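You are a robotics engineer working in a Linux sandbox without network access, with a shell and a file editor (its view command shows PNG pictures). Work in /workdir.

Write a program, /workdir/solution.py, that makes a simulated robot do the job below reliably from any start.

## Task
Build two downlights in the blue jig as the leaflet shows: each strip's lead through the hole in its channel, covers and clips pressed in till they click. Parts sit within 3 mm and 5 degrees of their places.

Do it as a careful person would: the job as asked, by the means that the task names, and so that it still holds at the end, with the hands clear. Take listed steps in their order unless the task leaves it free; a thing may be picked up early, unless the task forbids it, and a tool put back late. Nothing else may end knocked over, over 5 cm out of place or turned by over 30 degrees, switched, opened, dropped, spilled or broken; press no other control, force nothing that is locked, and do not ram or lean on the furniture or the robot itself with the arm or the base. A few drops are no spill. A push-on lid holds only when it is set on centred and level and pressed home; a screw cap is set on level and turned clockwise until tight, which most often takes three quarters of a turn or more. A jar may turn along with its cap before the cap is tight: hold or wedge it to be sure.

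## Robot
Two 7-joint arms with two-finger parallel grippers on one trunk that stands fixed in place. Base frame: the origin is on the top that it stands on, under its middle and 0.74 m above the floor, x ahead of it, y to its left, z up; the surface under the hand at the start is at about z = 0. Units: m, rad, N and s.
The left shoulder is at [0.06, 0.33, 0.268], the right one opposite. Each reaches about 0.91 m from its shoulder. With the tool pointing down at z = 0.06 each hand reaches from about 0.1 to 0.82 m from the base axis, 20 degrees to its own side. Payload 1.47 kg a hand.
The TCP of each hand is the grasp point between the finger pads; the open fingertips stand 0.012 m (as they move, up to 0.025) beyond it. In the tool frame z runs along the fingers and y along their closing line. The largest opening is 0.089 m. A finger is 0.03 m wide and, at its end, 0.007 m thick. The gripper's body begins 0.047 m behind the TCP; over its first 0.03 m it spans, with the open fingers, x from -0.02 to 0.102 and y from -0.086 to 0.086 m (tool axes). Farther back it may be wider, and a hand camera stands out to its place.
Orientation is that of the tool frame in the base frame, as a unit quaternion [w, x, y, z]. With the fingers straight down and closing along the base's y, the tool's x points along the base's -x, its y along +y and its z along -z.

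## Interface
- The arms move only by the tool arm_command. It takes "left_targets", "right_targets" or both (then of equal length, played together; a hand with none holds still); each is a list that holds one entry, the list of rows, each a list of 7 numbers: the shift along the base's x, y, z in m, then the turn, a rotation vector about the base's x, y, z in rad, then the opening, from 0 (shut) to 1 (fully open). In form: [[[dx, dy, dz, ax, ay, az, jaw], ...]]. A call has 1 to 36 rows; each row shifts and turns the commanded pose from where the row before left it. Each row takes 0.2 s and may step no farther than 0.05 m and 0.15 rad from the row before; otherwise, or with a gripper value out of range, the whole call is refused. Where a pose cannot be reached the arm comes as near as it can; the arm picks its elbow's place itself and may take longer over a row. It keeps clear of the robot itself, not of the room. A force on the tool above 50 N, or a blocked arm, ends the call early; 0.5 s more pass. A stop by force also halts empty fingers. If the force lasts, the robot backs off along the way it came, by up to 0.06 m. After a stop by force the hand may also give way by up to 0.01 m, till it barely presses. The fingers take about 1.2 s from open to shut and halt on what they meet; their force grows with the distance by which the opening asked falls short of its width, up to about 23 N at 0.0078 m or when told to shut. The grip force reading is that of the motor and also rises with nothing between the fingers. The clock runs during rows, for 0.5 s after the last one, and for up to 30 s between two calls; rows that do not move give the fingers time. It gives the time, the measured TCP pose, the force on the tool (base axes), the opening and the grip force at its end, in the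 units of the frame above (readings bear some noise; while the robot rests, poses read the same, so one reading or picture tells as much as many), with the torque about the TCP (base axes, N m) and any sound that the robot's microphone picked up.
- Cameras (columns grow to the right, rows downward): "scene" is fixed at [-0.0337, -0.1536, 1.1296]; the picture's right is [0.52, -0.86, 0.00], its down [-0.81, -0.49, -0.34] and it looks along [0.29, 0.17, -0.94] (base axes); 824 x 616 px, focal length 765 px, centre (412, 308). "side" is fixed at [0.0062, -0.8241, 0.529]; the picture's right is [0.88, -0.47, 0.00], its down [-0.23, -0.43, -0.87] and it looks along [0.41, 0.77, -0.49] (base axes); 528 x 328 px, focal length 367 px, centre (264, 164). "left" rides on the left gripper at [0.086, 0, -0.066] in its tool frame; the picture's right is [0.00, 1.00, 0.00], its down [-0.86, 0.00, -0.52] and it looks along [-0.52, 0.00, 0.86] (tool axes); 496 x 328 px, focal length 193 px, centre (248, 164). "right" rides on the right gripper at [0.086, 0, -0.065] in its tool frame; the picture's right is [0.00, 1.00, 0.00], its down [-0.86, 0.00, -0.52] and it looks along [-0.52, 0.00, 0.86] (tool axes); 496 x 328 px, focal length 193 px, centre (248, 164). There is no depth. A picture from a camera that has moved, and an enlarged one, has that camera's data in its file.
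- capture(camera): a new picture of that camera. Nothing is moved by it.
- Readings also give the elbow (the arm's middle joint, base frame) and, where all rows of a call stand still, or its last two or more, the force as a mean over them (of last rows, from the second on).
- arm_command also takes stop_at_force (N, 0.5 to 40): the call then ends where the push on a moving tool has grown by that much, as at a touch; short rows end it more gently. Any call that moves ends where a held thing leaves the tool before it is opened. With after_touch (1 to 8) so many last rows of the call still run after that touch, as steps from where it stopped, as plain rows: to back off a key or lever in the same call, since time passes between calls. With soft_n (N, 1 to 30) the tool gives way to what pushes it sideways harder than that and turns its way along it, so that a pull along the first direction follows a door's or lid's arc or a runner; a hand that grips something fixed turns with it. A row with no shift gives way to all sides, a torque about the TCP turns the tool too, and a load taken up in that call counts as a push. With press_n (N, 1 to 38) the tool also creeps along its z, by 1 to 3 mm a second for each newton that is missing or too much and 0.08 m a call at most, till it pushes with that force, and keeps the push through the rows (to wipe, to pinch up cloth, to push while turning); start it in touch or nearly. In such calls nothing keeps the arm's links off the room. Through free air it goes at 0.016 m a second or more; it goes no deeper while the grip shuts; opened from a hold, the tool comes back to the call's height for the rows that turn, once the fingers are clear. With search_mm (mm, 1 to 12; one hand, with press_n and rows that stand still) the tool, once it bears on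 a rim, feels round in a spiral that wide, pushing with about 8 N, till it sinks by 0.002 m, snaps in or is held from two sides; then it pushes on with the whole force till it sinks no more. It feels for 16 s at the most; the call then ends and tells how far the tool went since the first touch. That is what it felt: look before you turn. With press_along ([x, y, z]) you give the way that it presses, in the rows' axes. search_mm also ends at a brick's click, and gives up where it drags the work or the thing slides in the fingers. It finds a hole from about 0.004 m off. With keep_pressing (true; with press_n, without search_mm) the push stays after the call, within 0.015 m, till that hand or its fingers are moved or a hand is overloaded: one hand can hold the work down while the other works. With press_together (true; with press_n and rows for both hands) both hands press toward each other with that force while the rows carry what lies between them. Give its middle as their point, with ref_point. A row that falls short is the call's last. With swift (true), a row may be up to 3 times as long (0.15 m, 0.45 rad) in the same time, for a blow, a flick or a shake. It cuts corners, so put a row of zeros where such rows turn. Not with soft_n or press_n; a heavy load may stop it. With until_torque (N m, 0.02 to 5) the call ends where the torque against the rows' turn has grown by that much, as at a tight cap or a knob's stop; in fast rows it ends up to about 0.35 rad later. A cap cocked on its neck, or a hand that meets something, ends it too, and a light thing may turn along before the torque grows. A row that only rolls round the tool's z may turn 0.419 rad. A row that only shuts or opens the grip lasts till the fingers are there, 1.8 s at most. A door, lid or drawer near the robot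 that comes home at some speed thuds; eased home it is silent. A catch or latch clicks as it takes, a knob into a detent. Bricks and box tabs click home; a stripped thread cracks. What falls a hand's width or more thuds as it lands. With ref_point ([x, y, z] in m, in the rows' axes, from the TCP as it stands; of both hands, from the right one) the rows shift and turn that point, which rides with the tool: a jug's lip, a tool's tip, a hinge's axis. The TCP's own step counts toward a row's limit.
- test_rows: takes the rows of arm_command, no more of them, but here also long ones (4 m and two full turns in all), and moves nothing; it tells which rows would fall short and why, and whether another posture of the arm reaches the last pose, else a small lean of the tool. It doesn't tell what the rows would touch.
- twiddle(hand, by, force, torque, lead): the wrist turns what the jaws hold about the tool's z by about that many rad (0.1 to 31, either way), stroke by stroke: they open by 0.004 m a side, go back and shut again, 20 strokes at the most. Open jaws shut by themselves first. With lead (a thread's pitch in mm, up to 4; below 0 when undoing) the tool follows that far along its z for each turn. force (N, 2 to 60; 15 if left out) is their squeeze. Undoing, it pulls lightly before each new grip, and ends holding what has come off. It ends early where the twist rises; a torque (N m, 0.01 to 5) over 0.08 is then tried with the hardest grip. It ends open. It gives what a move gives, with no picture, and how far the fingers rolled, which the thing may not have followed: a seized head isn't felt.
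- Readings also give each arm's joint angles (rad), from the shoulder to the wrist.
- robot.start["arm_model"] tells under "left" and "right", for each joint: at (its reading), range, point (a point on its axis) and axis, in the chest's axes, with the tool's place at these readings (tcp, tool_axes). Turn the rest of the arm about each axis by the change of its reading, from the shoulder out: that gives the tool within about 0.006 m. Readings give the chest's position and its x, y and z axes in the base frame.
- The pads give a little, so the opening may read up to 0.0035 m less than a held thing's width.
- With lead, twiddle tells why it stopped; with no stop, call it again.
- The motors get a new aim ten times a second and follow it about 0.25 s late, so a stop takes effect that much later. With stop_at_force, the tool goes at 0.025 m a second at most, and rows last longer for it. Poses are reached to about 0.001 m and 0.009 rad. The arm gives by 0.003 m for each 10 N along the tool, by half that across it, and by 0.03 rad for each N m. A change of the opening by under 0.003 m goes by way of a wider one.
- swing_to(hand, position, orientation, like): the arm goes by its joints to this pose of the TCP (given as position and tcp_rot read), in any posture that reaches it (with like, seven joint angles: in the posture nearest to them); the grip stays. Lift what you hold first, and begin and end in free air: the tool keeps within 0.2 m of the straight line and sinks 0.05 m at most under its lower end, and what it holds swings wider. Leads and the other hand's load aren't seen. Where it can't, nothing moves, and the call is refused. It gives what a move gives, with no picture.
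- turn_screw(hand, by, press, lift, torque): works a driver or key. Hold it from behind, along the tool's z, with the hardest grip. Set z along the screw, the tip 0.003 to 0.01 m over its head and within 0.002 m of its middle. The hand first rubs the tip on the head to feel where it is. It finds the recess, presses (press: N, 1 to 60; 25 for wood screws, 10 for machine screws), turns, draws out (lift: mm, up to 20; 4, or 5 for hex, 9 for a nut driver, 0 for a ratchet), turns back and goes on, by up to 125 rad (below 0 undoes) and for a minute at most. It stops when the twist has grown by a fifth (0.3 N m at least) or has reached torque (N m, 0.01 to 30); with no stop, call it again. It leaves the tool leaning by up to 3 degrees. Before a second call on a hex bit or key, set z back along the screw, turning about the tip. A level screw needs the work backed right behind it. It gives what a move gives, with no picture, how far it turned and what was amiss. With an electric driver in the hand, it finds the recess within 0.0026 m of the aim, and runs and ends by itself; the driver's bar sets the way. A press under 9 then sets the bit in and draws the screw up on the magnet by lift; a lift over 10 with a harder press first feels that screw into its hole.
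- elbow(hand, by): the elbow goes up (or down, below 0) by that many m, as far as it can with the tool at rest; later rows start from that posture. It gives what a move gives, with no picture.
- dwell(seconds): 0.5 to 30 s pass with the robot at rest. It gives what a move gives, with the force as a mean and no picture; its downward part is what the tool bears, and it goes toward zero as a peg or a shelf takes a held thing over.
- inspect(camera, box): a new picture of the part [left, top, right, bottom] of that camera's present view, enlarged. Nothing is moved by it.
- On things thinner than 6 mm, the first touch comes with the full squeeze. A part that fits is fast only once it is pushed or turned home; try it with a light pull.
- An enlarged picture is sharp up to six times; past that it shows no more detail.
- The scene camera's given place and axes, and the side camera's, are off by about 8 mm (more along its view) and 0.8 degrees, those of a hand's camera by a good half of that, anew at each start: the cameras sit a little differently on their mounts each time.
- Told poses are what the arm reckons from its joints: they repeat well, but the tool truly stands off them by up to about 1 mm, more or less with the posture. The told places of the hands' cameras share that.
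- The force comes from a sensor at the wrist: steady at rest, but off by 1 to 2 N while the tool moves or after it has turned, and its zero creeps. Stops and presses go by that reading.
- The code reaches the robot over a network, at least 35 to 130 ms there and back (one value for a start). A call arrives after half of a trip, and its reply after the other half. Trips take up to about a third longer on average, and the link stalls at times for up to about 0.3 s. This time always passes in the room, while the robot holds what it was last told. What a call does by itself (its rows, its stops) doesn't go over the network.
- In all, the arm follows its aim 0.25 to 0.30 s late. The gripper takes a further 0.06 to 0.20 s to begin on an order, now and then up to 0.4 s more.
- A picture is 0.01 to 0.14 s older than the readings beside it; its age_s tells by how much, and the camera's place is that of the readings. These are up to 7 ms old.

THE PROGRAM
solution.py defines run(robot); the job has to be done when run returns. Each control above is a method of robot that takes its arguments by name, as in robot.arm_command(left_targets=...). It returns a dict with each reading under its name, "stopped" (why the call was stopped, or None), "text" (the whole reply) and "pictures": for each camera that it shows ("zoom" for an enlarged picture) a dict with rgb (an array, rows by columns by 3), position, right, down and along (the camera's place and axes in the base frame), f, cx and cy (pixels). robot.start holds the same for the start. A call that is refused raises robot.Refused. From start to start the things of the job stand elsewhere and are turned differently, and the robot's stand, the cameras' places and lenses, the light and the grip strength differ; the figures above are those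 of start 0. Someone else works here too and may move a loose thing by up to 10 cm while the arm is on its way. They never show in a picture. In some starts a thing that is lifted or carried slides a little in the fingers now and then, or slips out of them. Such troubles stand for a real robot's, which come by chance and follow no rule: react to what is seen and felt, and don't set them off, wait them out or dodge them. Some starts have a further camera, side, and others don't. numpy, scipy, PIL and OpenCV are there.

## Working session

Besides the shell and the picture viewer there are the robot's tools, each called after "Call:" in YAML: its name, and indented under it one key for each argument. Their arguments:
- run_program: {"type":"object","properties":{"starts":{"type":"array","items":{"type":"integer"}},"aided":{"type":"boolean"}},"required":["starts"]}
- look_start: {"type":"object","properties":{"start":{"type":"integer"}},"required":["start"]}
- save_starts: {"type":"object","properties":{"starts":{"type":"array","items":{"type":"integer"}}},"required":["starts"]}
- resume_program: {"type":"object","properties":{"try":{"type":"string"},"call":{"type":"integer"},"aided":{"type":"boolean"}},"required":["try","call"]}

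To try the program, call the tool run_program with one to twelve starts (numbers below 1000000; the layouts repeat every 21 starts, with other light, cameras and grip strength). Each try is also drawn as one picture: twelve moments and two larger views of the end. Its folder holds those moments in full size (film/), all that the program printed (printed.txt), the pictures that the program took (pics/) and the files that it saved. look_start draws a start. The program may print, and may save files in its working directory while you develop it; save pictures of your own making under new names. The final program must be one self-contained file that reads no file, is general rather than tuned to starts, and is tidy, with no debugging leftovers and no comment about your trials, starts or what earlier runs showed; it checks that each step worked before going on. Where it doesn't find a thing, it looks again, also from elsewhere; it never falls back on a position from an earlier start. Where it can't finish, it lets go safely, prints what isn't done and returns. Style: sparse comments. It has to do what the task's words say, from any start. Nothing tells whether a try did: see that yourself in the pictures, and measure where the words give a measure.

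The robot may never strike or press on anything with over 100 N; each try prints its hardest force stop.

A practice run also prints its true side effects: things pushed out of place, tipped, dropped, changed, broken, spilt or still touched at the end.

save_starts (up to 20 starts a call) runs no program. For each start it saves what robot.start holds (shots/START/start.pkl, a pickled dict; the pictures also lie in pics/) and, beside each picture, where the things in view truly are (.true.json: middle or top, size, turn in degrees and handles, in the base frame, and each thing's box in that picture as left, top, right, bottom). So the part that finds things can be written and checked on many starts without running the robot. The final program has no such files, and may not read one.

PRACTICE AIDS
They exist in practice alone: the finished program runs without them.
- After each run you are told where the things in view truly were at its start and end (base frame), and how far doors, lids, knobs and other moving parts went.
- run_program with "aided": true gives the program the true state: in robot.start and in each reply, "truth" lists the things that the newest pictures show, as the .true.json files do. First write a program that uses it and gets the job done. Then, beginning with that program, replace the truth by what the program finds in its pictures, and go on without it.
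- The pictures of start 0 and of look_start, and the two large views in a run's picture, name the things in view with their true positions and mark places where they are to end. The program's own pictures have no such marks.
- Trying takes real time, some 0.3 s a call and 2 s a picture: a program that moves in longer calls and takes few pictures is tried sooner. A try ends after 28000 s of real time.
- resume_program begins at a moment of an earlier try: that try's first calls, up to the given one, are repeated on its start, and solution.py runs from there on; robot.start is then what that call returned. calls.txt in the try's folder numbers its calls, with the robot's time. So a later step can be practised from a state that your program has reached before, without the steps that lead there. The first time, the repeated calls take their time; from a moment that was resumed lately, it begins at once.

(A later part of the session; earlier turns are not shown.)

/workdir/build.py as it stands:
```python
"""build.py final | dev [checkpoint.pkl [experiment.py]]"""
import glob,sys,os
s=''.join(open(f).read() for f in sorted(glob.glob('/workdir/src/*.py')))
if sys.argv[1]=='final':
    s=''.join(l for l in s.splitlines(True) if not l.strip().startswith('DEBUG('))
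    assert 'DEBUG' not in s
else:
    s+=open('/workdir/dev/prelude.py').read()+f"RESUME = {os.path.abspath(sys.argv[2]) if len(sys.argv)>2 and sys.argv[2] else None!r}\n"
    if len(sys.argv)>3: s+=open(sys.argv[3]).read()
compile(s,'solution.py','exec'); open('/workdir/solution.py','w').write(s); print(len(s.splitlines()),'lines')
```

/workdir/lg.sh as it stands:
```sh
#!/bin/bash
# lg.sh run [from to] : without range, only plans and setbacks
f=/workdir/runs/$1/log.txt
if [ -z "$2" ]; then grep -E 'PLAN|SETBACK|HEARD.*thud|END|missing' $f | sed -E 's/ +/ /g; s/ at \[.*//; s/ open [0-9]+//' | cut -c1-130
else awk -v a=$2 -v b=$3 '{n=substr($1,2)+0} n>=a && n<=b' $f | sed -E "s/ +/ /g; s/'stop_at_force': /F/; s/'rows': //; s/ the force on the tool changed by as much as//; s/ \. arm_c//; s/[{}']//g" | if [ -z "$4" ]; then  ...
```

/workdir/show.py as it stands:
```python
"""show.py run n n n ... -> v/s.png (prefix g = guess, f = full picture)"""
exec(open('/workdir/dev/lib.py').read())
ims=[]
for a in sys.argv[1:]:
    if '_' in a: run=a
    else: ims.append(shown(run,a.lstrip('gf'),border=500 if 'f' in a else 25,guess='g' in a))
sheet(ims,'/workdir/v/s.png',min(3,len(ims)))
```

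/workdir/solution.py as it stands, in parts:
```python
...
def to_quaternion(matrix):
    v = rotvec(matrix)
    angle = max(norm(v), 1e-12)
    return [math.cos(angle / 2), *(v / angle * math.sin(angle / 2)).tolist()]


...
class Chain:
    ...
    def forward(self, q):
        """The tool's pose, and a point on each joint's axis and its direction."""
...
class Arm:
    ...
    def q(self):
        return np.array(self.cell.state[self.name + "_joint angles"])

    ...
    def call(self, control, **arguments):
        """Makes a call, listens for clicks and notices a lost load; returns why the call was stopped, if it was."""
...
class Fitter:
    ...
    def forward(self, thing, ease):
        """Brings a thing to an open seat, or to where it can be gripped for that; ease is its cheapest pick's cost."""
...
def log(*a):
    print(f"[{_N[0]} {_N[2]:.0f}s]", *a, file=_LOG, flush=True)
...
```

```bash
cd /workdir && cat src/g_plan.py
```

```text
# ---------------------------------------------------------------- choosing grasps

class Grasp:
    """The tool's pose in a part's frame. Only a firm grasp is used to fit the part."""

    def __init__(self, tool, width, cost, firm):
        self.tool, self.width, self.cost, self.firm = tool, width, cost, firm


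def grasp_family(shape, closing, approach, width, tips, tilts, cost=0.0, firm_below=0.0, per_degree=0.06):
    """Grasps across width mm. Each tip is (x, y, z, cost): where the fingers' end, or its leading corner, comes."""
    family, width = {}, width * MM
    for (*tip, dear), tilt, twin, flip in itertools.product(tips, tilts, TWINS, TWINS):
        frame = pose(np.array(tip) * MM, np.column_stack([cross(closing, approach), closing, approach]))
        tool = twin @ frame @ turn(EY, tilt * DEG) @ pose((np.sign(tilt) * 0.016, 0, -fingertip(width))) @ flip
        total = cost + dear + per_degree * abs(tilt)
        if hand_boxes(width + MM).at(tool).gap(shape.boxes) > 0:
            family[tuple(np.round(tool, 5).flat)] = Grasp(tool, width, total, total < firm_below)
    return list(family.values())


@functools.lru_cache
def grasps(shape):
    def along(y, z, places=(0, 15, 30, 45)):
        return [(x, y, z, 0.05 * x) for x in places] + [(-x, y, z, 0.05 * x) for x in places]

    tilts, few = (0, 12, -12, 25, -25, 40, -40, 55, -55), (0, 25, -25)
    taper = unit((0, 9.5, -7.5))
    families = {
        HOUSING: [(EY, -EZ, 20, along(0, 37, (0, 15, 25)), tilts, 0, 2),
                  (EY, EZ, 82, along(0, 16, (0, 30)), few, 2),
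                  (EZ, -EY, 48, along(20, 24, (0, 45)), few, 2)],
        STRIP: [(EY, -EZ, 15, along(0, -6), (0,), 0, 2),
                (EY, -EZ, 15, along(0, -9), tilts[1:], 0, 2),
                (EZ, -EY, 1.6, along(-3, -0.8, (24, 36, 50)), tilts[:7], 1),
                (EX, -EY, 7, [(0, -1, z, 0) for z in (-21, -27, -34, -42)], (0,), 4),
                (EX, -EY, 7, [(0, -1.5, -34, 0)], (-45, -25, 25, 45), 4),
                (EY, EZ, 5, [(x, 0, -27, 0.05 * x) for x in (0, 10)], tilts, 2.5, 0, 0.02),
                (EX, EZ, 7, [(0, y, -27, 0.05 * y) for y in (0, 10)], tilts, 2.5, 0, 0.02),
                (EY, EZ, 15, along(0, 4, (24, 36, 50)), tilts[:7], 2),
                (EZ, -EX, 1.6, [(44, y, -0.8, 0.05 * abs(y)) for y in (-9, 0, 9)], few, 4.5)],
        REFLECTOR: [(EY, -EZ, 31, along(0, -6), (0,), 0, 2),
                    (EY, -EZ, 31, along(0, -10), tilts[1:], 0.3, 2),
                    (EY, EZ, 31, along(0, -2), few, 2),
                    (EZ, -EY, 21.5, along(-14, -10.75), few, 2),
                    (taper, cross(taper, EX), 32, along(-5.5, -13), few, 2.5),
                    (EY, -EZ, 2, along(14.5, -8, (0, 15, 30, 40)), few, 3.5)],
        COVER: [(EY, -EZ, 37, along(0, -6.5), tilts[:3], 0, 2),
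                (EY, -EZ, 37, along(0, -12), tilts[3:], 1),
                (EY, EZ, 37, along(0, -1.5), few, 2),
                (EZ, -EY, 14, along(-5, -7), few, 2)],
        CLIP: [(EY, -EX, 20, [(-3.2, 0, z, 0.1 * abs(z - 4)) for z in (4, 8, 12)], (-55, -62, -48, -69), 0, 9, 0),
               (EY, -EZ, 20, [(x, 0, z, 0.1 * z) for x in (0, 10) for z in (0, 7)], (0,), 0, 9),
               (EY, -EZ, 20, [(x, 0, 0, 0) for x in (-4, 0, 4)], (15, 30), 0, 9, 0.01),
               (EY, -EX, 20, [(x, 0, z, 0.05 * abs(z - 3) + 0.3 * (x + 3)) for x in (-3, -1) for z in range(-15, 25, 3)],
                (0,), 1),
               (EY, -EX, 20, [(-3.2, 0, z, 0) for z in (-6, -1, 5, 11)], (-35, -22, -10, 10, 22, 35, 50), 1.5, 0, 0.02),
               (EY, EZ, 20, [(0, 0, 10, 0)], (0, 25), 2),
               (EX, -EY, 9, [(0, y, z, 0.1 * y) for y in (-3, 3) for z in (-13, -1, 10)], few, 2.5),
               (EX, -EY, 5, [(0, y, 21, 0.1 * y) for y in (-3, 3)], (0,), 3),
               (EZ, -EX, 35, [(-3, y, 0, 0.05 * abs(y)) for y in range(-12, 13, 3)], (0,), 3),
               (EZ, -EX, 35, [(-3.2, y, 0, 0) for y in (-4, 0, 4)], tilts[1:7], 3.5, 0, 0.03),
               (EZ, -EY, 35, [(x, -2, 0, 0.05 * abs(x)) for x in (-10, 0, 10)], (0, 25, -25, 45, -45), 4)]}
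    return [grasp for family in families[shape] for grasp in grasp_family(shape, *family)]


class Visit:
    """A straight way of an arm from a hover to a goal, where it grips or lets go, and back."""

    def __init__(self, goal, back, opening, cost):
        self.goal, self.back, self.opening, self.cost = goal, back, opening, cost
        self.arm = self.grasp = self.held = self.hover = self.q = self.target = None

    def before(self, distance):
        return pose(self.back * distance) @ self.goal


def access(goal, width, solid, backs):
    """How the gripper alone can come to a goal and open there, or None."""
    solid = solid.near(goal[:3, 3], 0.26)
    if hand_boxes(width).at(goal).gap(solid, 0.002) < 0.6 * MM:
        return None
    for (spare, outside, cost), back in itertools.product(((7, 3, 0), (4.5, 2, 0.3), (3, 1, 1), (1.8, 0, 3)), backs):
        widest = width + 2 * (spare + outside) * MM
        hand = Boxes.join([finger_boxes(widest, width), palm_boxes(widest).grown(3 * MM)]).at(goal)
        if hand.swept(back * 0.06).gap(solid, 0.002) > 0.6 * MM:
            tight = finger_boxes(width).at(raised(goal, 0.003)).gap(solid, 0.003)
            return Visit(goal, back, width + 2 * spare * MM, cost + 0.5 * (3 - tight / MM))
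    return None


def reached(visit, arm, load, solid, other_q=None):
    """A copy of a visit with a hover and a posture for that arm, or None; load is in the tool's frame."""
    hand = Boxes.join([hand_boxes(visit.opening), load])
    space = arm.space(hand, other_q, solid)
    high = max(0.06, 0.115 - hand.at(visit.goal).lowest())
    clear = (visit.before(d) for d in (high, 0.05, high + 0.03) if hand.at(visit.before(d)).gap(space.solid) > 0.012
             and hand.at(visit.before(0.05)).swept(visit.back * (d - 0.05)).gap(space.solid, 0.002) > MM)
    for hover in itertools.islice(clear, 2):
        q = space.posture(hover, visit.goal)
        if q is not None:
            visit = copy.copy(visit)
            visit.arm, visit.hover, visit.q = arm, hover, q
            visit.cost += 0.1 * abs(q[6]) + 0.4 * abs(q[2]) + 0.3 * q[4] ** 2 + 2 * max(1.1 - q[3], q[3] - 2.8, 0)
            visit.cost += np.interp(space.slack(q), (-0.05, -0.005, 0, 0.015), (4, 2, 0.3, 0)).sum()
            return visit
    return None


def cheapest(options, work_out, limit=math.inf):
    """The cheapest visit that work_out makes of (least cost, *arguments) options, or None."""
    best = None
    for least, *arguments in sorted(options, key=lambda option: option[0]):
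        if least > limit - 0.05:
            break
        visit = work_out(*arguments)
        if visit and visit.cost + least < limit:
            best, limit = visit, visit.cost + least
            best.cost = limit
    return best


class Target:
    """Where a part is to go: a pose in the frame of the thing that takes it, or on the bench."""

    def __init__(self, base, seat, cost=0.0):
        self.base, self.seat, self.cost = base, seat, cost

    @property
    def T(self):
        return self.base.T @ self.seat if self.base else self.seat

    def release(self, load, width):
        """The tool's pose for letting go; the fingers stay above a housing's channel and above the bench."""
        goal = self.T @ inv(load.T)
        if self.base and self.base.shape is HOUSING and load.shape is not CLIP:
            short = 0.049 - finger_boxes(width).at(inv(self.base.T) @ goal).lowest()
            return raised(goal, np.clip(short, 0, {STRIP: 0.033, REFLECTOR: 0.013}.get(load.shape, 0.003)))
        return raised(goal, np.clip(1.2 * MM - finger_boxes(width).at(goal).lowest(), 0, 0.003))


class Planner:
    """Plans for one thing among the others as they now stand."""

    def __init__(self, cell, thing, extra=Boxes.of()):
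        self.cell, self.thing, self.shape = cell, thing, thing.shape
        self.solid = Boxes.join([cell.solid(thing), extra])
        self.suits = functools.lru_cache(None)(
            lambda arm, grasp, *targets: self.put(arm, inv(grasp.tool), grasp.width, targets))

    def put(self, arm, held, width, targets):
        """The visit that sets the part, held at that pose in the tool's frame, on one of the targets."""
        load = Thing(self.shape, held)

        def work_out(target, goal):
            visit = access(goal, width, self.solid, [EZ])
            if visit:
                visit.target = target
                return reached(visit, arm, load.boxes, self.solid)
            return None

        options = []
        for target, twin in itertools.product(targets, TWINS):
            shunned = self.cell.shunned(None, target.T) + self.cell.shunned(None, target.T @ HALF_TURN)
            target = Target(target.base, target.seat @ twin, target.cost + shunned)
            if (target.T @ inv(held))[2, 2] < -0.25:
                options.append((target.cost, target, target.release(load, width)))
        options = sorted(options, key=lambda option: option[0])[:48]
        return next(filter(None, (cheapest(options[i:i + 4], work_out) for i in range(0, len(options), 4))), None)

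    def pick(self, usable=lambda arm, grasp: True, firm=False, limit=math.inf):
        """The cheapest visit that takes the part up with a usable grasp. Where room is short, the fingers come
        leaning or twisted, and set the part straight as they shut."""
        usable = functools.lru_cache(None)(usable)
        body, beside = self.thing.boxes, self.solid.near(self.thing.position, self.shape.radius + 0.05)
        corners = body.corners()

        def snags(back):
            return body.swept(back * 0.05).gap(beside, 0) < body.gap(beside, 0) - 0.002

        @functools.lru_cache(None)
        def way_in(grasp, lean, twist):
            deeper = 0 if self.shape is CLIP else 0.45 * grasp.width * math.sin(abs(lean) * DEG)
            tool, tip = grasp.tool @ pose(EZ * deeper), pose(EZ * (fingertip(grasp.width) - 0.004))
            goal = self.thing.T @ tool @ tip @ turn(EX, lean * DEG) @ inv(tip)
            width = grasp.width + abs(lean) * 0.15 * MM
            if twist:
                goal = pose(self.thing.position) @ turn(EZ, twist * DEG) @ pose(-self.thing.position) @ goal
                across = (corners - goal[:3, 3]) @ goal[:3, 1]
                goal, width = goal @ pose(EY * (across.min() + across.max()) / 2), round(np.ptp(across), 3)
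            if goal[2, 2] > -0.3 or abs(goal[2, 1]) > 0.65 or finger_boxes(width).at(goal).gap(beside, MM) < 0.6 * MM:
                return None
            upward = unit(EZ - goal[2, 1] * goal[:3, 1])
            visit = access(goal, width, self.solid, sorted([upward, -goal[:3, 2]], key=snags))
            if visit:
                visit.grasp, visit.held, visit.cost = grasp, inv(tool), visit.cost + 4 * snags(visit.back)
            return visit

        def work_out(arm, grasp, skew):
            visit = way_in(grasp, *skew)
            visit = visit and reached(visit, arm, self.shape.boxes.at(visit.held), self.solid)
            return visit if visit and usable(arm, grasp) else None

        twists = (0, 8, -8, 16, -16, 24, -24, 32, -32) if self.shape is CLIP and not firm else (0,)
        leans = (0, 8, -8, 16, -16) + (() if firm or self.shape in (HOUSING, CLIP) else (26, -26, 36, -36))
        options = []
        for grasp, arm in itertools.product(grasps(self.shape), self.cell.arms):
            goal = self.thing.T @ grasp.tool
            if (grasp.firm or not firm) and goal[2, 2] < -0.1:
                cost = grasp.cost + self.cell.shunned(arm, goal)
                options += [(cost + 0.15 * abs(lean) + 3 * grasp.width * abs(twist), arm, grasp, (lean, twist))
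                            for lean in leans for twist in twists]
        return cheapest(options, work_out, limit)

    def move(self, targets, firm=False, limit=math.inf):
        """A pick after which the same hand can set the part on one of the targets."""
        return self.pick(lambda arm, grasp: self.suits(arm, grasp, *targets), firm, limit)

    def meeting(self, giver, held, width, targets, spacing=0.0045):
        """The visits of giver and taker for passing the part to a grasp that suits one of the targets."""
        taker, first = giver.other, inv(held)
        leaving = hand_boxes(width + 0.012, width).at(first).swept(first[:3, 2] * -0.06)
        fitting = (grasp for grasp in sorted(grasps(self.shape), key=lambda grasp: grasp.cost)
                   if grasp.firm and hand_boxes(grasp.width + 0.014, grasp.width).at(grasp.tool)
                   .swept(grasp.tool[:3, 2] * -0.06).gap(leaving) > spacing
                   and self.suits(taker, grasp, *targets))
        for grasp in itertools.islice(fitting, 4):
            facing = pose(rotation=aligning(unit(first[:3, 2] - grasp.tool[:3, 2]), EY * -giver.side))
            turns = [turn(EZ, yaw * DEG) @ turn(EX, dip * DEG) @ turn(EY, roll * DEG) @ facing
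                     for yaw in (0, 30, -30) for dip in (0, 20, -20) for roll in range(0, 360, 30)]
            turns.sort(key=lambda R: sum((R @ tool)[2, 2] - 0.3 * (R @ tool)[2, 0] for tool in (first, grasp.tool)))
            for height, R in itertools.product((0.17, 0.24), turns[:10]):
                T = pose((0.3, 0, height)) @ R
                give = reached(Visit(T @ first, -(T @ first)[:3, 2], width + 0.012, 0),
                               giver, self.shape.boxes.at(held), self.solid)
                if not give or hand_boxes(width).at(give.goal).gap(self.solid) < 0.015:
                    continue
                goal = T @ grasp.tool
                take = access(goal, grasp.width, self.solid, [-goal[:3, 2]])
                take = take and reached(take, taker, Boxes.of(), self.solid, giver.chain.solve(give.goal, give.q))
                if take:
                    take.grasp, take.held = grasp, inv(grasp.tool)
                    return give, take
        return None

    def press(self):
        """A visit of shut fingertips to the top of the part."""
        def work_out(arm, goal):
            visit = access(goal, 0.0, self.solid, [EZ])
            return visit and reached(visit, arm, Boxes.of(), self.solid)

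        top = apply(self.thing.T, EZ * self.shape.corners[:, 2].max()) + EZ * fingertip(0)
        return cheapest([(100 * abs(shift), arm, flat(*top, yaw_of(self.thing.T) + yaw * DEG) @ pose(EX * shift)
                          @ FINGERS_DOWN) for arm in self.cell.arms for yaw in (0, 180, 90, 270)
                         for shift in (0, 0.008, -0.008)], work_out)

    def free_spots(self):
        """Clear places on the bench that the arms reach easily, with their costs."""
        cell = self.cell
        spots = np.array(list(itertools.product(np.arange(0.12, cell.high[0] - 0.12, 0.02),
                                                np.arange(cell.low[1] + 0.12, cell.high[1] - 0.16, 0.02), [0.01])))
        room = self.solid.only(self.solid.centre[:, 2] > 0).distances(spots).min(0)
        stretch = np.min([np.linalg.norm((spots - arm.chain.shoulder)[:, :2], axis=1) for arm in cell.arms], 0)
        costs = (60 * np.maximum(self.shape.radius + 0.06 - room, 0) + 60 * np.maximum(np.abs(stretch - 0.39) - 0.1, 0)
                 + 2 * np.linalg.norm(spots - self.thing.position, axis=1))
        costs[room < 0.04] = math.inf
        for _ in range(6):
            best = costs.argmin()
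            if costs[best] < math.inf:
                yield spots[best], costs[best]
            costs[np.linalg.norm(spots - spots[best], axis=1) < 0.1] = math.inf

    def on_bench(self, T, cost, body=None):
        """In a list, a target where the part, turned as in T, just touches the bench, if there is room."""
        body = body or self.shape.boxes
        T = raised(T, -body.at(T).lowest())
        return [Target(None, T, cost)] if body.at(raised(T, 0.016)).gap(self.solid) > 0.015 else []

    def parking(self, seats=None, rack=True):
        """Targets where the part rests, or falls from its edge to rest, so that it can be taken up firmly again."""
        def ready(T):
            later = copy.copy(self)
            later.thing = Thing(self.shape, T)
            return later.move(seats, True, 1.5) if seats else later.pick(firm=True, limit=1.5)

        slots = [Target(base, pose((0, y * MM, 0.0536))) for base in self.cell.things for y in (-72, 72, -24, 24)
                 if rack and base.shape is RACK and base.belief > 0.45 and self.shape is STRIP]
        targets = [slot for slot in slots
                   if STRIP.boxes.at(slot.T).gap(self.cell.others(self.thing, slot.base)) > 0.008]
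        rest = turn(EY, 90 * DEG) if self.shape is CLIP else pose()
        rolls = {HOUSING: (0,), STRIP: (0,), REFLECTOR: (0, 20, -20)}.get(self.shape, (0, 30, -30, 55, -55))
        for spot, cost in self.free_spots():
            for yaw in range(0, 360 if self.shape is CLIP else 180, 45):
                frame = flat(*spot, yaw * DEG)
                for later in filter(None, (ready(target.T) for target in self.on_bench(frame @ rest, 0))):
                    for roll in rolls:
                        targets += self.on_bench(frame @ turn(EX, roll * DEG) @ rest,
                                                 5 + cost + later.cost + 0.03 * abs(roll))
            if len(targets) >= 8 * len(rolls):
                break
        return targets

    def anywhere(self, held, width):
        """Targets for laying the part on the bench however it is held."""
        body = Boxes.join([self.shape.boxes, finger_boxes(width).grown(2 * MM).at(inv(held))])
        return [target for spot, cost in self.free_spots() for yaw in (0, 60, -60, 120, -120)
                for target in self.on_bench(flat(*spot, yaw * DEG) @ FINGERS_DOWN @ held, cost, body)]
```

```bash
cd /workdir && ./lg.sh 017_start72 640 700 q | cut -c1-220 | head -70; ls runs/017_start72/d | grep ck | tr '\n' ' '; cat dev/x_hand.py | head -40
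```

```text
[640 920s] . swing l [263.4 -91.5 141.3] F [ 0.2 -0.1 -1. ] w 20.2 q=0.73,0.69,0.05,1.54,0.66,1.77,-2.53
[642 921s] load #162 clip bel 0.81 sup 0.86 tool d=[-0. -0.3 -0.1] r=[ 0.1 0. -0. ] 
[643 927s] l F8, 22 [ -1. -0.4 -98.5] jaw 0.0 [262.9 -92.3 43.7] w 20.2 q=0.72,0.87,0.07,1.52,0.63,1.63,-2.61
[644 927s] load #163 clip bel 0.84 sup 0.89 tool d=[-0. -0.1 0.1] r=[-0. -0. 0.] 
[645 928s] l F8, 1 [-0.4 0.4 -0.9] jaw 0.0 [261.8 -91.8 42.7] w 20.2 
[646 930s] l F3.5, 9 [ 0.7 -0.1 -16.6] jaw 0.0 [262.8 -91.7 26.6] w 20.2 
[646 930s] touch [ 0.3 0.2 -0.5] False
[647 932s] l 1 [0. 0. 0.] jaw 34.0 [262.8 -91.7 26.6] w 33.8 
[648 933s] l F8, 5 [-0.3 -0.2 20.5] jaw 34.0 [262.3 -92. 47.6] w 33.8 
[649 935s] l 7 [ 0.2 -0.2 94.2] jaw 34.0 [262.1 -92.1 140.9] w 33.8 q=0.73,0.69,0.05,1.55,0.66,1.77,-2.53
[650 935s] placed #164 clip bel 1.00 sup 1.00 d=[ 0.5 -0.3 -0. ] r=[0. 0. 0.1] [240.5 -92.3 4.5] yaw -1.8 tilt 90.0
[650 935s] PLAN clip [240.5 -92.3 4.5] yaw -1.8 tilt 90.0 right cost 1.8 width 20 open 34 tooltilt 10 at [ 24.3 0. -12.4]
[651 962s] . swing l [444.5 249.6 271.1] w 33.8 q=0.04,0.04,-0.04,1.88,0.33,1.66,-1.27
[652 964s] . swing l [270.8 541.1 359.6] w 33.8 q=-0.75,-0.60,-0.02,2.20,-0.01,1.54,0.02
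[654 968s] . swing r [228.1 -92. 143.2] w 34.6 q=0.85,-0.41,0.02,2.68,0.16,0.99,0.76
[656 969s] take #165 clip bel 0.99 sup 0.96 d=[0.7 1. 0. ] r=[ 0. 0. -0.1] [241.2 -91.3 4.5] yaw -5.7 tilt 90.0
[657 974s] r F8, 21 [ 0.2 1. -94.9] jaw 34.0 [228.9 -90.4 48.4] w 34.6 q=0.86,-0.13,0.03,2.77,0.24,0.63,0.69
[658 974s] take #166 clip bel 0.99 sup 0.96 d=[ 0.1 -0.1 0. ] r=[ 0. 0. -0.2] [241.3 -91.4 4.5] yaw -3.1 tilt 90.0
[659 976s] r F3.5, 7 [ -0. -1. -19.6] jaw 34.0 [228.5 -91.4 29.1] w 34.6 
[660 978s] r 1 [0. 0. 0.] jaw 0.0 [228.9 -90.7 29. ] w 20.2 
[661 979s] r F10, 4 [-0. -0.7 19.8] jaw 0.0 [229.1 -92. 48.7] w 20.2 
[662 981s] r 7 [-1. -0.3 95.1] jaw 0.0 [227.4 -92.7 143.3] w 20.2 q=0.82,-0.42,0.04,2.69,0.18,0.99,0.74
[663 981s] load #167 clip bel 0.99 sup 0.97 tool d=[0.1 0.1 0.1] r=[ 0. -0. 0.] 
[664 986s] . swing r [296.8 -76.1 204.4] w 20.2 q=0.56,-0.66,-0.10,2.92,1.25,0.78,-2.05
[666 989s] r 5 [ 3. 48.6 -34.9] jaw 0.0 [299.8 -27. 169.3] w 20.2 q=0.69,-0.41,-0.02,2.83,1.59,0.64,-2.28
[667 992s] . swing l [297.1 76.7 211.8] w 33.8 q=0.54,-0.69,-0.09,2.92,1.22,0.79,-2.02
[669 993s] take #168 clip bel 0.99 sup 0.98 d=[-0.1 -0. -0.1] r=[0.1 0. 0.1] [299.8 0.5 169.6] yaw -91.9 tilt 26.3
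[670 995s] l F8, 9 [ 0.9 -26.2 -19.9] jaw 34.0 [297.5 51.5 192.4] w 33.8 
[671 995s] take #169 clip bel 1.00 sup 1.00 d=[ 0. -0. -0.] r=[-0.1 -0. 0. ] [299.9 0.5 169.6] yaw -91.9 tilt 26.4
[672 998s] l F3.5, 10 [ 1.9 -22.4 -16.1] jaw 34.0 [299.8 29.4 176.5] w 33.8 
[673 999s] l 1 [0. 0. 0.] jaw 0.0 [299.5 29.4 176.5] F [-1.2 0. 0. ] w 20.2 
[674 1001s] r 1 [0. 0. 0.] jaw 32.0 [300.1 -27.3 169.3] w 32.0 
[675 1003s] r 7 [ -2.6 -48.8 35.4] jaw 32.0 [297. -76.6 205.6] w 32.0 q=0.56,-0.67,-0.10,2.92,1.24,0.78,-2.04
[676 1006s] . swing r [ 271.2 -541.7 360.4] w 32.0 q=-0.75,-0.60,-0.03,2.20,-0.01,1.54,0.02
[678 1007s] load #170 clip bel 1.00 sup 1.00 tool d=[ 0.2 -0.1 0.1] r=[ 0.1 -0.2 -0.1] 
[678 1007s] REFUSED swing_to it found no way there; nothing moved to q=1.42,-0.59,0.04,2.86,-0.62,0.88,1.82
[679 1008s] . swing l [299.7 29.3 226.6] w 20.2 q=0.64,-0.59,0.01,2.83,1.35,0.69,-1.98
[679 1008s] REFUSED swing_to it found no way there; nothing moved to q=1.42,-0.59,0.04,2.86,-0.62,0.88,1.82
[680 1010s] . swing l [299.6 28.4 276.1] w 20.2 q=0.59,-0.70,0.02,2.77,1.19,0.77,-1.77
[680 1010s] REFUSED swing_to it found no way there; nothing moved to q=1.42,-0.59,0.04,2.86,-0.62,0.88,1.82
[680 1010s] SETBACK the left arm found no way
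[682 1016s] . swing l [279.2 -92.8 158.5] w 20.2 q=0.99,0.10,0.11,2.13,-0.01,0.92,-0.99
[684 1024s] l F3.5, 29 [ 0.6 0.1 -115.1] jaw 0.0 [280.3 -92.2 43. ] w 20.2 STOP row 29 q=1.04,0.33,0.05,2.22,-0.04,0.59,-0.98
[685 1025s] l 1 [0. 0. 0.] jaw 34.2 [280.3 -92.2 42.9] w 34.6 
[686 1028s] l 8 [ -0.9 0.1 115.7] jaw 34.2 [278.6 -92.2 158.6] w 34.6 q=1.02,0.10,0.08,2.13,-0.01,0.91,-0.99
[687 1030s] . swing l [458.6 269.8 275.3] w 34.6 q=0.12,-0.25,0.03,2.16,-0.01,1.23,-0.50
[688 1031s] . swing l [270.9 540.8 360.1] w 34.6 q=-0.76,-0.61,-0.02,2.20,-0.01,1.54,0.01
[690 1035s] . swing r [257.9 -48.4 210. ] w 32.0 q=1.12,-0.51,0.06,2.64,-0.48,0.95,0.97
[692 1038s] r 1 [0. 0. 0.] jaw 88.9 [257.8 -48.6 211. ] w 88.9 
[700 1043s] . swing r [ 267. -115.7 205.4] w 88.9 q=0.56,-0.74,-0.03,2.80,0.48,0.98,-1.76
ck1036.pkl ck1105.pkl ck1178.pkl ck120.pkl ck1249.pkl ck144.pkl ck169.pkl ck195.pkl ck218.pkl ck242.pkl ck265.pkl ck289.pkl ck329.pkl ck357.pkl ck384.pkl ck410.pkl ck435.pkl ck460.pkl ck483.pkl ck506.pkl ck531.pkl ck556.pkl ck583.pkl ck625.pkl ck650.pkl ck680.pkl ck751.pkl ck825.pkl ck894.pkl ck968.pkl def EXPERIMENT(fitter):
    cell = fitter.cell; left, right = sorted(cell.arms, key=lambda a: a.name)
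    out = []
    for roll, openings in ((0, (0, 0.02, 0.034, 0.051, 0.0889)), (90, (0.034,))):
        left.park()
        for sgn in (1, -1):
            x = rot(EY * sgn * roll * DEG) @ EZ
            T = pose((0.33, 0.05, 0.17), np.column_stack([x, cross(EY, x), EY]))
            if roll == 0: T = T @ turn(EZ, math.pi); T[2, 3] = 0.24
            q = right.space(right.hand()).posture(T)
            if q is not None: break
        right.swing(q, T)
        target = apply(T, (0.03 * (roll > 0), 0, -0.06))
        for h in (0, -1, 1, -1.6):
            C = aimed(target + EZ * 0.26, target, h) @ inv(left.mount)
            q = left.space(left.hand(), right.q).posture(C)
            if q is not None: break
        left.swing(q, C); left.grip(FULL_OPENING)
        for o in openings:
            right.grip(o); right.call(cell.robot.dwell, seconds=0.5)
            out.append((right.pose, right.opening, left.close_up(hand_boxes(0.0889).at(right.pose).corners())))
    _dump(out, "d/hand.pkl")
```

```bash
cd /workdir && cat > dev/x_ref.py <<'E'
def EXPERIMENT(fitter):
    cell = fitter.cell; left, right = sorted(cell.arms, key=lambda a: a.name)
    arm = left
    a0 = arm.q.copy(); b0 = np.array([1.42,-0.59,0.04,2.86,-0.62,0.88,1.82])
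    def go(q):
        T = arm.chain.forward(q)[0]
        try:
            arm.call(cell.robot.swing_to, hand=arm.name, position=T[:3, 3].tolist(), orientation=to_quaternion(T[:3, :3]), like=q.tolist())
            return True
        except cell.robot.Refused as e:
            return False
    for b in (b0, a0, b0):
        for _ in range(6):
            a = arm.q.copy()
            for share in (1, .9, .8, .7, .6, .5, .4, .3, .2, .1, .05):
                if go(a + share * (b - a)):
                    log("OK share", share); break
            else:
                log("stuck"); break
            if share == 1: break
E
python3 build.py dev runs/017_start72/d/ck680.pkl dev/x_ref.py; grep -n "RESUME" solution.py | head -3
```

```text
2378 lines
2335:        if RESUME:
2337:            fitter, robot.start = _load(RESUME, robot)
2338:            _N[0] = int(RESUME.split("ck")[-1][:-4])
```

Call:
resume_program:
  try: "017_start72"
  call: 680

```text
start 72: the program ran to its end; ended at 1027 s after 15 calls; force stops 0; side effects: dl clip0 is still touched; picture: runs/019_start72/film.png
truly, at the start (base frame, m): downlight housing middle [0.266, 0.347, 0.024], turned -4.0 degrees; wired led strip middle [0.502, 0.541, 0.02], turned 109.0 degrees; channel reflector middle [0.096, 0.12, 0.011], turned -149.0 degrees; wired led strip middle [0.443, 0.552, 0.02], turned 87.0 degrees; channel reflector middle [0.185, -0.059, 0.011], turned -1.0 degrees; downlight housing middle [0.23, 0.523, 0.024], turned 172.0 degrees; wired led strip middle [0.442, 0.331, 0.013], turned 82.0 degrees; channel reflector middle [0.159, -0.188, 0.011], turned -96.0 degrees; wired led strip middle [0.283, 0.138, 0.03], turned 115.0 degrees; channel reflector middle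 [0.263, -0.18, 0.011], turned 171.0 degrees; channel cover middle [0.404, -0.066, 0.007], turned 7.0 degrees; spring clip middle [0.142, 0.392, 0.005], turned -85.0 degrees; channel cover middle [0.378, -0.393, 0.007], turned -13.0 degrees; spring clip middle [0.201, 0.111, 0.015], turned -172.0 degrees; channel cover middle [0.21, -0.373, 0.007], turned -25.0 degrees; spring clip middle [0.342, -0.013, 0.014], turned 90.0 degrees
truly, at the end (base frame, m): downlight housing middle [0.281, 0.055, 0.054], turned 0.0 degrees; wired led strip middle [0.281, 0.028, 0.036], turned 0.0 degrees; wired led strip middle [0.281, 0.08, 0.036], turned 0.0 degrees; channel reflector middle [0.28, 0.081, 0.067], turned 0.0 degrees; downlight housing middle [0.28, 0.185, 0.054], turned 180.0 degrees; wired led strip middle [0.281, 0.21, 0.036], turned 180.0 degrees; channel reflector middle [0.28, 0.211, 0.067], turned 180.0 degrees; wired led strip middle [0.281, 0.159, 0.036], turned 179.0 degrees; channel reflector middle [0.281, 0.159, 0.067], turned 180.0 degrees; channel cover middle [0.281, 0.081, 0.079], turned 0.0 degrees; spring clip middle [0.2, 0.057, 0.135], turned 178.0 degrees; channel cover middle [0.28, 0.159, 0.079], turned 0.0 degrees; spring clip middle [0.362, 0.184, 0.057], turned 178.0 degrees; channel cover middle [0.281, 0.211, 0.079], turned 0.0 degrees; spring clip middle [0.342, -0.013, 0.014], turned 90.0 degrees; channel cover middle [0.281, 0.029, 0.079], turned -180.0 degrees
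```

```bash
cd /workdir && cut -c1-200 runs/019_start72/log.txt | head -60
```

```text
[680 0s]   REFUSED swing_to it found no way there; nothing moved to q=1.42,-0.59,0.04,2.86,-0.62,0.88,1.82
[680 0s]   REFUSED swing_to it found no way there; nothing moved to q=1.34,-0.60,0.04,2.85,-0.44,0.87,1.46
[681 1014s]   . swing l  [176.5  67.5 150.6] F [-0.6  0.   0.2] w 20.2  q=1.22,-0.61,0.07,2.85,-0.23,0.85,1.07
[681 1014s] OK share 0.8
[682 1015s]   . swing l  [177.8  58.4 153.9] F [-0.6 -0.4 -0.3] w 20.2  q=1.36,-0.59,0.09,2.86,-0.58,0.86,1.78
[682 1015s] OK share 1
[682 1015s]   REFUSED swing_to it found no way there; nothing moved to q=0.59,-0.70,0.02,2.77,1.19,0.77,-1.77
[682 1015s]   REFUSED swing_to it found no way there; nothing moved to q=0.67,-0.69,0.03,2.78,1.01,0.78,-1.42
[682 1015s]   REFUSED swing_to it found no way there; nothing moved to q=0.75,-0.68,0.04,2.79,0.83,0.79,-1.06
[682 1015s]   REFUSED swing_to it found no way there; nothing moved to q=0.83,-0.67,0.04,2.80,0.66,0.80,-0.71
[682 1015s]   REFUSED swing_to it found no way there; nothing moved to q=0.90,-0.65,0.05,2.81,0.48,0.81,-0.35
[683 1018s]   . swing l  [189.8  48.8 173.6] F [-1.1  0.  -0.3] w 20.2  q=0.97,-0.64,0.07,2.82,0.31,0.81,-0.01
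[683 1018s] OK share 0.5
[684 1021s]   . swing l  [299.4  28.  276.9] F [-0.3  0.   0.1] w 20.2  q=0.60,-0.70,0.02,2.77,1.19,0.77,-1.77
[684 1021s] OK share 1
[684 1021s]   REFUSED swing_to it found no way there; nothing moved to q=1.42,-0.59,0.04,2.86,-0.62,0.88,1.82
[684 1021s]   REFUSED swing_to it found no way there; nothing moved to q=1.34,-0.60,0.04,2.85,-0.44,0.87,1.46
[685 1025s]   . swing l  [175.7  67.4 150.3] F [-0.2  0.4  0.1] w 20.2  q=1.22,-0.61,0.08,2.84,-0.23,0.85,1.08
[685 1025s] OK share 0.8
[686 1027s]   . swing l  [177.3  58.5 153.5] F [-0.3  0.2 -0.1] w 20.2  q=1.37,-0.59,0.10,2.86,-0.59,0.86,1.80
[686 1027s] OK share 1
[686 1027s] END real 29 cpu 1
```

```bash
cd /workdir && grep -n "SETBACK\|STOP.*\(force\|N\)" runs/017_start68/log.txt | cut -c1-230 | tail -30
```

```text
81:[142 136s]   . arm_c l {'stop_at_force': 3.5, 'rows': '24 [ -0.4  -0.3 -47.1] jaw 0.0'} [489.8 425.2  71.9] F [-0.1 -0.1  0.6] w 14.8 STOP row 24  the force on the tool changed by as much as  q=-0.21,0.16,-0.01,2.35,0.01,0.64,-
105:[166 172s]   . arm_c l {'stop_at_force': 3.5, 'rows': '10 [ -1.   -0.1 -19.6] jaw 0.0'} [328.9 235.1  93.1] F [ 0.4 -0.2 -1.3] w 20.0 STOP row 10  the force on the tool changed by as much as  
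129:[190 205s]   . arm_c l {'stop_at_force': 3.5, 'rows': '10 [  0.7   0.1 -18.7] jaw 0.0'} [330.2 105.2  92.1] F [-0.4 -0.2 -1.7] w 20.0 STOP row 10  the force on the tool changed by as much as  
338:[405 510s]   . arm_c l {'stop_at_force': 3.5, 'rows': '8 [ -1.4   0.2 -15.6] jaw 0.0'} [325.6 136.1 110.3] F [-0.3  0.8  1.4] w 32.6 STOP row 7 ( the force on the tool changed by as much as  
363:[431 546s]   . arm_c r {'stop_at_force': 3.5, 'rows': '17 [  0.7  -0.1 -16.4] jaw 0.0'} [329.8 208.4 104.2] F [0.4 0.3 0.8] w 36.6 STOP row 16  the force on the tool changed by as much as  
387:[454 576s]   . arm_c r {'stop_at_force': 3.5, 'rows': '17 [ -0.7  -0.7 -16.8] jaw 0.0'} [332.4  79.9 107.8] F [0.1 0.1 1.1] w 36.6 STOP row 13  the force on the tool changed by as much as  
393:[459 582s]   . arm_c r {'stop_at_force': 3.5, 'rows': '17 [  0.7   0.6 -16.6] jaw 0.0'} [329.7  79.2 103.1] F [-0.2  0.  -0.6] w 36.6 STOP row 14  the force on the tool changed by as much as  
405:[468 596s] SETBACK the cover is not where it was seen
430:[515 643s]   . arm_c r {'stop_at_force': 3.5, 'rows': '18 [  0.4  -0.4 -17.2] jaw 0.0'} [330.5 131.2 103.4] F [0.7 0.6 0.9] w 36.6 STOP row 15  the force on the tool changed by as much as  
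458:[543 685s]   . arm_c l {'stop_at_force': 3.5, 'rows': '18 [ -0.3   0.5 -17. ] jaw 0.0'} [329.3 261.  104.5] F [-0.2  0.1 -1.5] w 36.6 STOP row 15  the force on the tool changed by as much as  
483:[568 728s]   . arm_c r {'stop_at_force': 3.5, 'rows': '9 [ -0.7   0.3 -16.6] jaw 0.0'} [441.3 -34.2  27.2] F [0.2 0.1 0.6] w 20.0 STOP row 9 ( the force on the tool changed by as much as  
509:[595 772s]   . arm_c l {'stop_at_force': 3.5, 'rows': '21 [ -0.3   0.3 -20.6] jaw 0.0'} [222.3 105.2  68.5] F [0.1 0.2 0.2] w 20.0 STOP row 19  the force on the tool changed by as much as  
532:[617 815s]   . arm_c l {'stop_at_force': 3.5, 'rows': '9 [ -0.2   0.6 -17.3] jaw 0.0'} [202.2 -37.   26.4] F [ 0.  -0.4  0.7] w 20.0 STOP row 9 ( the force on the tool changed by as much as  
556:[641 854s]   . arm_c l {'stop_at_force': 3.5, 'rows': '21 [ -0.6   0.  -20.8] jaw 0.0'} [433.1 235.2  77.8] F [0.2 0.2 0.5] w 20.0 STOP row 19  the force on the tool changed by as much as  
605:[690 943s]   . arm_c r {'stop_at_force': 3.5, 'rows': '21 [  0.    0.1 -20.9] jaw 0.0'} [435.1 104.8  74.8] F [0.  0.4 0.5] w 20.0 STOP row 19  the force on the tool changed by as much as  
612:[694 947s] SETBACK no clip can be taken
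620:[728 966s] SETBACK no clip can be taken
630:[763 1000s] SETBACK no clip can be taken
650:[809 1074s]   . swing l  [247.2 239.3 161.2] F [-2.1 -0.7  1.4] w 20.4 STOP ft hand the force on the tool passed its limit at 50 q=1.43,-1.24,-0.71,2.89,-0.78,1.53,-1.90
652:[809 1074s] SETBACK stopped (left hand): the force on the tool passed its limit at 50 N (the readings are from after the stop); the commanded pose is now the measured one
656:[812 1082s]   . arm_c l {'stop_at_force': 3.5, 'rows': '36 [   0.     0.  -146.5] jaw 0.0'} [271.8 274.2 173.4] F [-2.2  0.4  1.8] w 0.0 STOP row 2 ( the force on the tool changed by as much as  q=1.11,-1.04,-0.71,2.79,-0.59,1
662:[814 1085s] SETBACK the clip slipped out of its grip
680:[847 1111s] SETBACK no clip can be taken
744:[905 1209s] SETBACK the clip is not seen where it was set down
904:[1013 1374s] SETBACK the clip did not go home
913:[1019 1395s]   . arm_c r {'stop_at_force': 3.5, 'rows': '29 [   0.     0.3 -114.9] jaw 0.0'} [160.3  44.1  41.2] F [-0.2  0.   0.5] w 20.0 STOP row 29  the force on the tool changed by as much as  q=1.19,0.10,0.11,2.55,-0.02,0
976:[1094 1486s] SETBACK the left arm found no way
981:[1098 1503s]   . arm_c l {'stop_at_force': 3.5, 'rows': '29 [   0.4   -0.2 -115.2] jaw 0.0'} [280.1 -36.   28.6] F [ 0.  -0.3  0.7] w 11.8 STOP row 29  the force on the tool changed by as much as  q=1.04,0.30,0.02,2.27,-0.13,0
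1028:    DEBUG("SETBACK", setback)
1031:    if _N[3] >= MAX_SETBACKS: raise RuntimeError("enough setbacks")
```

```bash
cd /workdir && sed -n '606,662p' runs/017_start68/log.txt | cut -c1-250 | sed "s/{'stop_at_force': /F/; s/the force on the tool changed by as much as//"; grep -A22 "bench" runs/017_start68/log.txt | head -24 | cut -c1-120
```

```text
[690 943s] HEARD ['heard: snap'] snap
[690 943s] touch [0.1 0.1 0.1] True
[691 944s]   . arm_c r {'rows': '1 [0. 0. 0.] jaw 34.0'} [435.  104.8  74.8] F [ 0.  -0.1 -0.1] w 34.4  
[692 946s]   . arm_c r F8, 'rows': '4 [ 0.  -0.1 19.9] jaw 34.0'} [435.  104.7  95.5] F [-0.1 -0.1 -0.1] w 34.4  
[693 947s]   . arm_c r {'rows': '5 [-0.1  1.9 55.5] jaw 34.0'} [435.5 106.4 150.4] F [-0.2  0.1  0. ] w 34.4  q=0.70,0.76,0.05,1.18,0.29,1.58,0.68
[694 947s] placed #171 clip bel 0.97 sup 0.90 n 87 d=[-0.1 -0.1  0. ] r=[-0.  -0.  -0.7] [412.  104.6  56.4] yaw -1.1 tilt 0.1
[694 947s] SETBACK no clip can be taken
[695 951s]   . swing r  [ 516.2 -305.7  311.7] F [ 1.  -0.3 -0.2] w 34.4  q=-0.03,0.07,0.01,1.69,0.15,1.56,0.34
[696 953s]   . swing r  [ 271.2 -541.1  360.2] F [0.9 0.1 0. ] w 34.4  q=-0.76,-0.60,-0.02,2.20,-0.01,1.54,0.01
[698 957s]   . swing l  [261.9 249.4 214.7] F [-0.6  0.6  0.2] w 34.4  q=0.60,-1.00,0.04,2.84,-0.23,1.30,1.41
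[700 960s]   . arm_c l {'rows': '1 [0. 0. 0.] jaw 88.9'} [262.2 249.6 215. ] F [-0.6  0.5  0.3] w 88.8  
[709 962s]   . swing l  [228.3 209.2 201.4] F [-0.3  1.  -0.8] w 88.8  q=1.07,-0.84,0.06,2.82,-0.41,1.41,1.94
[719 965s]   . swing l  [212.5 155.9 196.6] F [ 0.1  1.9 -1.2] w 88.8  q=1.37,-0.38,0.00,2.59,-0.49,1.54,2.22
[728 966s] update #172 3 pictures
[728 966s] SETBACK no clip can be taken
[729 972s]   . swing l  [270.9 541.2 360.7] F [-0.5 -0.2  0.4] w 88.8  q=-0.76,-0.60,-0.02,2.20,-0.01,1.54,0.01
[731 976s]   . swing r  [ 520.1 -231.5  337.6] F [ 0.5 -0.1  0.1] w 34.4  q=0.20,0.01,0.08,1.72,-0.14,1.47,0.81
[732 978s]   . swing r  [261.7 256.9 214.8] F [1.1 0.1 0. ] w 34.4  q=1.33,0.62,0.02,1.23,-0.28,1.39,1.61
[734 982s]   . arm_c r {'rows': '1 [0. 0. 0.] jaw 88.9'} [260.3 257.5 214.7] F [1.2 0.  0. ] w 88.4  
[742 985s]   . swing r  [ 520.4 -232.7  337.7] F [0.6 0.3 0.4] w 88.4  q=0.34,0.01,-0.07,1.71,-0.14,1.47,0.80
[743 987s]   . swing r  [ 270.4 -542.   359.8] F [ 1.2 -0.2  0.3] w 88.4  q=-0.76,-0.60,-0.02,2.20,-0.01,1.54,0.01
[745 991s]   . swing l  [243.  312.7 194.6] F [ 0.1 -1.4  0.1] w 88.8  q=-0.56,-0.76,-0.06,2.83,0.49,1.55,-2.39
[755 999s]   . swing l  [182.6 162.3 193.4] F [ 0.2  1.8 -1.4] w 88.8  q=1.48,-0.43,0.08,2.66,-0.49,1.57,2.41
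[763 1000s] update #173 3 pictures
[763 1000s] SETBACK no clip can be taken
[764 1008s]   . swing l  [271.1 541.4 360.4] F [-0.7 -0.2  0.3] w 88.8  q=-0.76,-0.60,-0.02,2.20,-0.01,1.54,0.01
[766 1011s]   . swing r  [ 518.2 -234.2  335.8] F [0.8 0.  0.3] w 88.4  q=0.25,-0.01,0.03,1.74,-0.14,1.45,0.81
[767 1014s]   . swing r  [263.  253.4 215. ] F [1.  0.2 0. ] w 88.4  q=1.32,0.59,0.02,1.27,-0.28,1.36,1.62
[776 1019s]   . swing r  [ 518.7 -233.5  336.1] F [0.7 0.  0.4] w 88.4  q=0.33,-0.01,-0.05,1.74,-0.14,1.45,0.81
[777 1022s]   . swing r  [ 271.4 -540.7  359.9] F [ 1.1 -0.2  0.3] w 88.4  q=-0.76,-0.60,-0.02,2.20,-0.01,1.54,0.02
[779 1026s]   . swing l  [246.7 314.8 194.3] F [ 0.  -1.6  0.3] w 88.8  q=-0.56,-0.72,-0.06,2.82,0.49,1.54,-2.39
[789 1034s]   . swing l  [181.1 164.  193.4] F [ 0.5  1.5 -1.2] w 88.8  q=1.48,-0.45,0.08,2.67,-0.49,1.57,2.43
[797 1035s] update #174 3 pictures
[797 1035s] PLAN clip [237.8 242.3  11.7] yaw 177.4 tilt 93.4 left cost 11.1 width 35 open 51 tooltilt 18 at [16.  26.6  0. ]
[798 1058s]   . swing l  [213.5 213.7 152. ] F [ 1.7  0.6 -3. ] w 88.8  q=1.77,-1.25,-0.67,2.95,-0.84,1.65,-1.46
[800 1060s]   . arm_c l {'rows': '1 [0. 0. 0.] jaw 51.4'} [213.4 213.7 152. ] F [ 1.7  0.3 -3.1] w 50.7  
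[801 1060s] take #175 clip bel 0.82 sup 0.82 n 104 d=[ 0.5  0.2 -0. ] r=[ 0.   0.  -2.6] [238.4 242.5  11.7] yaw 174.8 tilt 93.4
[802 1066s]   . arm_c l F8, 'rows': '22 [ 21.5  20.9 -92.3] jaw 51.4'} [235.6 233.2  59.9] F [-0.1  0.1  0. ] w 50.7  q=1.60,-1.17,-1.07,3.11,-1.30,1.40,-1.53
[803 1066s] take #176 clip bel 0.82 sup 0.75 n 280 d=[-0.8 -0.3 -0. ] r=[0.  0.  1.7] [237.5 242.2  11.7] yaw 176.5 tilt 93.4
[804 1068s]   . arm_c l F3.5, 'rows': '7 [  2.6   5.1 -17.7] jaw 51.4'} [238.4 238.1  42.2] F [0.1 0.  0.1] w 50.7  
[805 1069s]   . arm_c l {'rows': '1 [0. 0. 0.] jaw 0.0'} [238.  236.1  42.3] F [-0.3 -6.5 -0.1] w 22.9  
[806 1071s]   . arm_c l F10, 'rows': '4 [-4.2 -2.2 18.9] jaw 0.0'} [234.6 236.1  60.9] F [ 0.3 -0.1  0.4] w 20.4  
[807 1073s]   . arm_c l {'rows': '7 [-20.4 -20.6  90.4] jaw 0.0'} [213.3 216.2 150.8] F [-0.1 -0.1 -2.8] w 20.4  q=1.76,-1.26,-0.67,2.95,-0.84,1.65,-1.47
[808 1073s] load #177 clip bel 0.04 sup 0.08 n 116 tool d=[0. 0. 0.] r=[ 0. -0.  0.] 
[809 1074s]   . swing l  [247.2 239.3 161.2] F [-2.1 -0.7  1.4] w 20.4 STOP ft hand the force on the tool passed its limit at 50 q=1.43,-1.24,-0.71,2.89,-0.78,1.53,-1.90
[809 1074s] HEARD ['stops so far: 1, the hardest at 50 N'] None
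[809 1074s] SETBACK stopped (left hand): the force on the tool passed its limit at 50 N (the readings are from after the stop); the commanded pose is now the measured one
[810 1076s] HEARD ['stops so far: 1, the hardest at 50 N'] None
[811 1081s]   . swing l  [273.  274.2 174.5] F [-1.6 -0.9  2.4] w 0.0 STOP ft hand the held thing left the tool; the commanded  q=1.12,-1.03,-0.71,2.78,-0.59,1.43,-1.41
[811 1081s] HEARD ['stops so far: 1, the hardest at 50 N'] None
[812 1082s]   . arm_c l F3.5, 'rows': '36 [   0.     0.  -146.5] jaw 0.0'} [271.8 274.2 173.4] F [-2.2  0.4  1.8] w 0.0 STOP row 2 (   q=1.11,-1.04,-0.71,2.79,-0.59,1.43,-1.41
[812 1082s] HEARD ['stops so far: 1, the hardest at 50 N'] None
[813 1083s]   . arm_c l {'rows': '1 [0. 0. 0.] jaw 14.0'} [272.2 273.4 174.4] F [-2.8  0.4  2.9] w 14.4  
[813 1083s] HEARD ['stops so far: 1, the hardest at 50 N'] None
[814 1085s]   . arm_c l {'rows': '3 [0.8 0.8 0.1] jaw 14.0'} [272.6 274.9 174.6] F [-2.6  0.4  3.1] w 14.4  
[814 1085s] HEARD ['stops so far: 1, the hardest at 50 N'] None
[814 1085s] SETBACK the clip slipped out of its grip
[122 103s] bench [ -44. -436.] [728. 776.] [array([0.6, 0.1, 3. ]), array([-3.4,  0.3,  2.5])] missing []
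[122 103s]     stand [0. 0. 0.] yaw 0.0 tilt 0.0
[122 103s]     jig [329.5 169.9   0. ] yaw 0.1 tilt 0.0
[122 103s]     leaflet [542. 110.   0.] yaw 0.0 tilt 0.0
[122 103s]     carton [ 658. -326.    0.] yaw 90.0 tilt 0.0
[122 103s]     carton [667. 681.   0.] yaw 90.0 tilt 0.0
[122 103s]     rack [485.9 448.3  -0. ] yaw 7.0 tilt 0.0
[122 103s]     clip holder [474.1 169.9  -0. ] yaw 0.0 tilt 0.0
[122 103s]     housing [300.6 396.3   0. ] yaw 1.4 tilt 0.0
[122 103s]     housing [ 73.6 531.    0. ] yaw 32.8 tilt 0.0
[122 103s]     reflector [244.8 -55.1  21.5] yaw 148.2 tilt 0.0
[122 103s]     reflector [ 270.3 -315.    21.5] yaw 39.5 tilt 0.0
[122 103s]     reflector [105.4 -47.8  21.5] yaw 115.0 tilt 0.0
[122 103s]     reflector [ 269.  -163.2   21.5] yaw 143.9 tilt 0.0
[122 103s]     cover [ 481.4 -250.3   14. ] yaw 21.9 tilt 0.0
[122 103s]     cover [439.5 -25.1  14. ] yaw 176.6 tilt 0.0
[122 103s]     cover [451.  -89.1  14. ] yaw 175.5 tilt 0.0
[122 103s]     cover [ 435.4 -161.9   14. ] yaw 178.5 tilt 0.0
[122 103s]     strip [517.7 601.7  39.6] yaw 31.2 tilt 0.0
[122 103s]     strip [477.3 519.6  53. ] yaw 7.0 tilt 0.3
[122 103s]     strip [327.4 279.8  49.6] yaw 19.5 tilt 0.0
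[122 103s]     strip [517.5 389.   16. ] yaw 98.1 tilt 82.0
[122 103s]     clip [464.6  25.5   4.5] yaw -165.9 tilt 90.0
```

```bash
cd /workdir && python3 show.py 017_start68 175 176 177 2>&1 | tail -3
```

```text
(no output)
```

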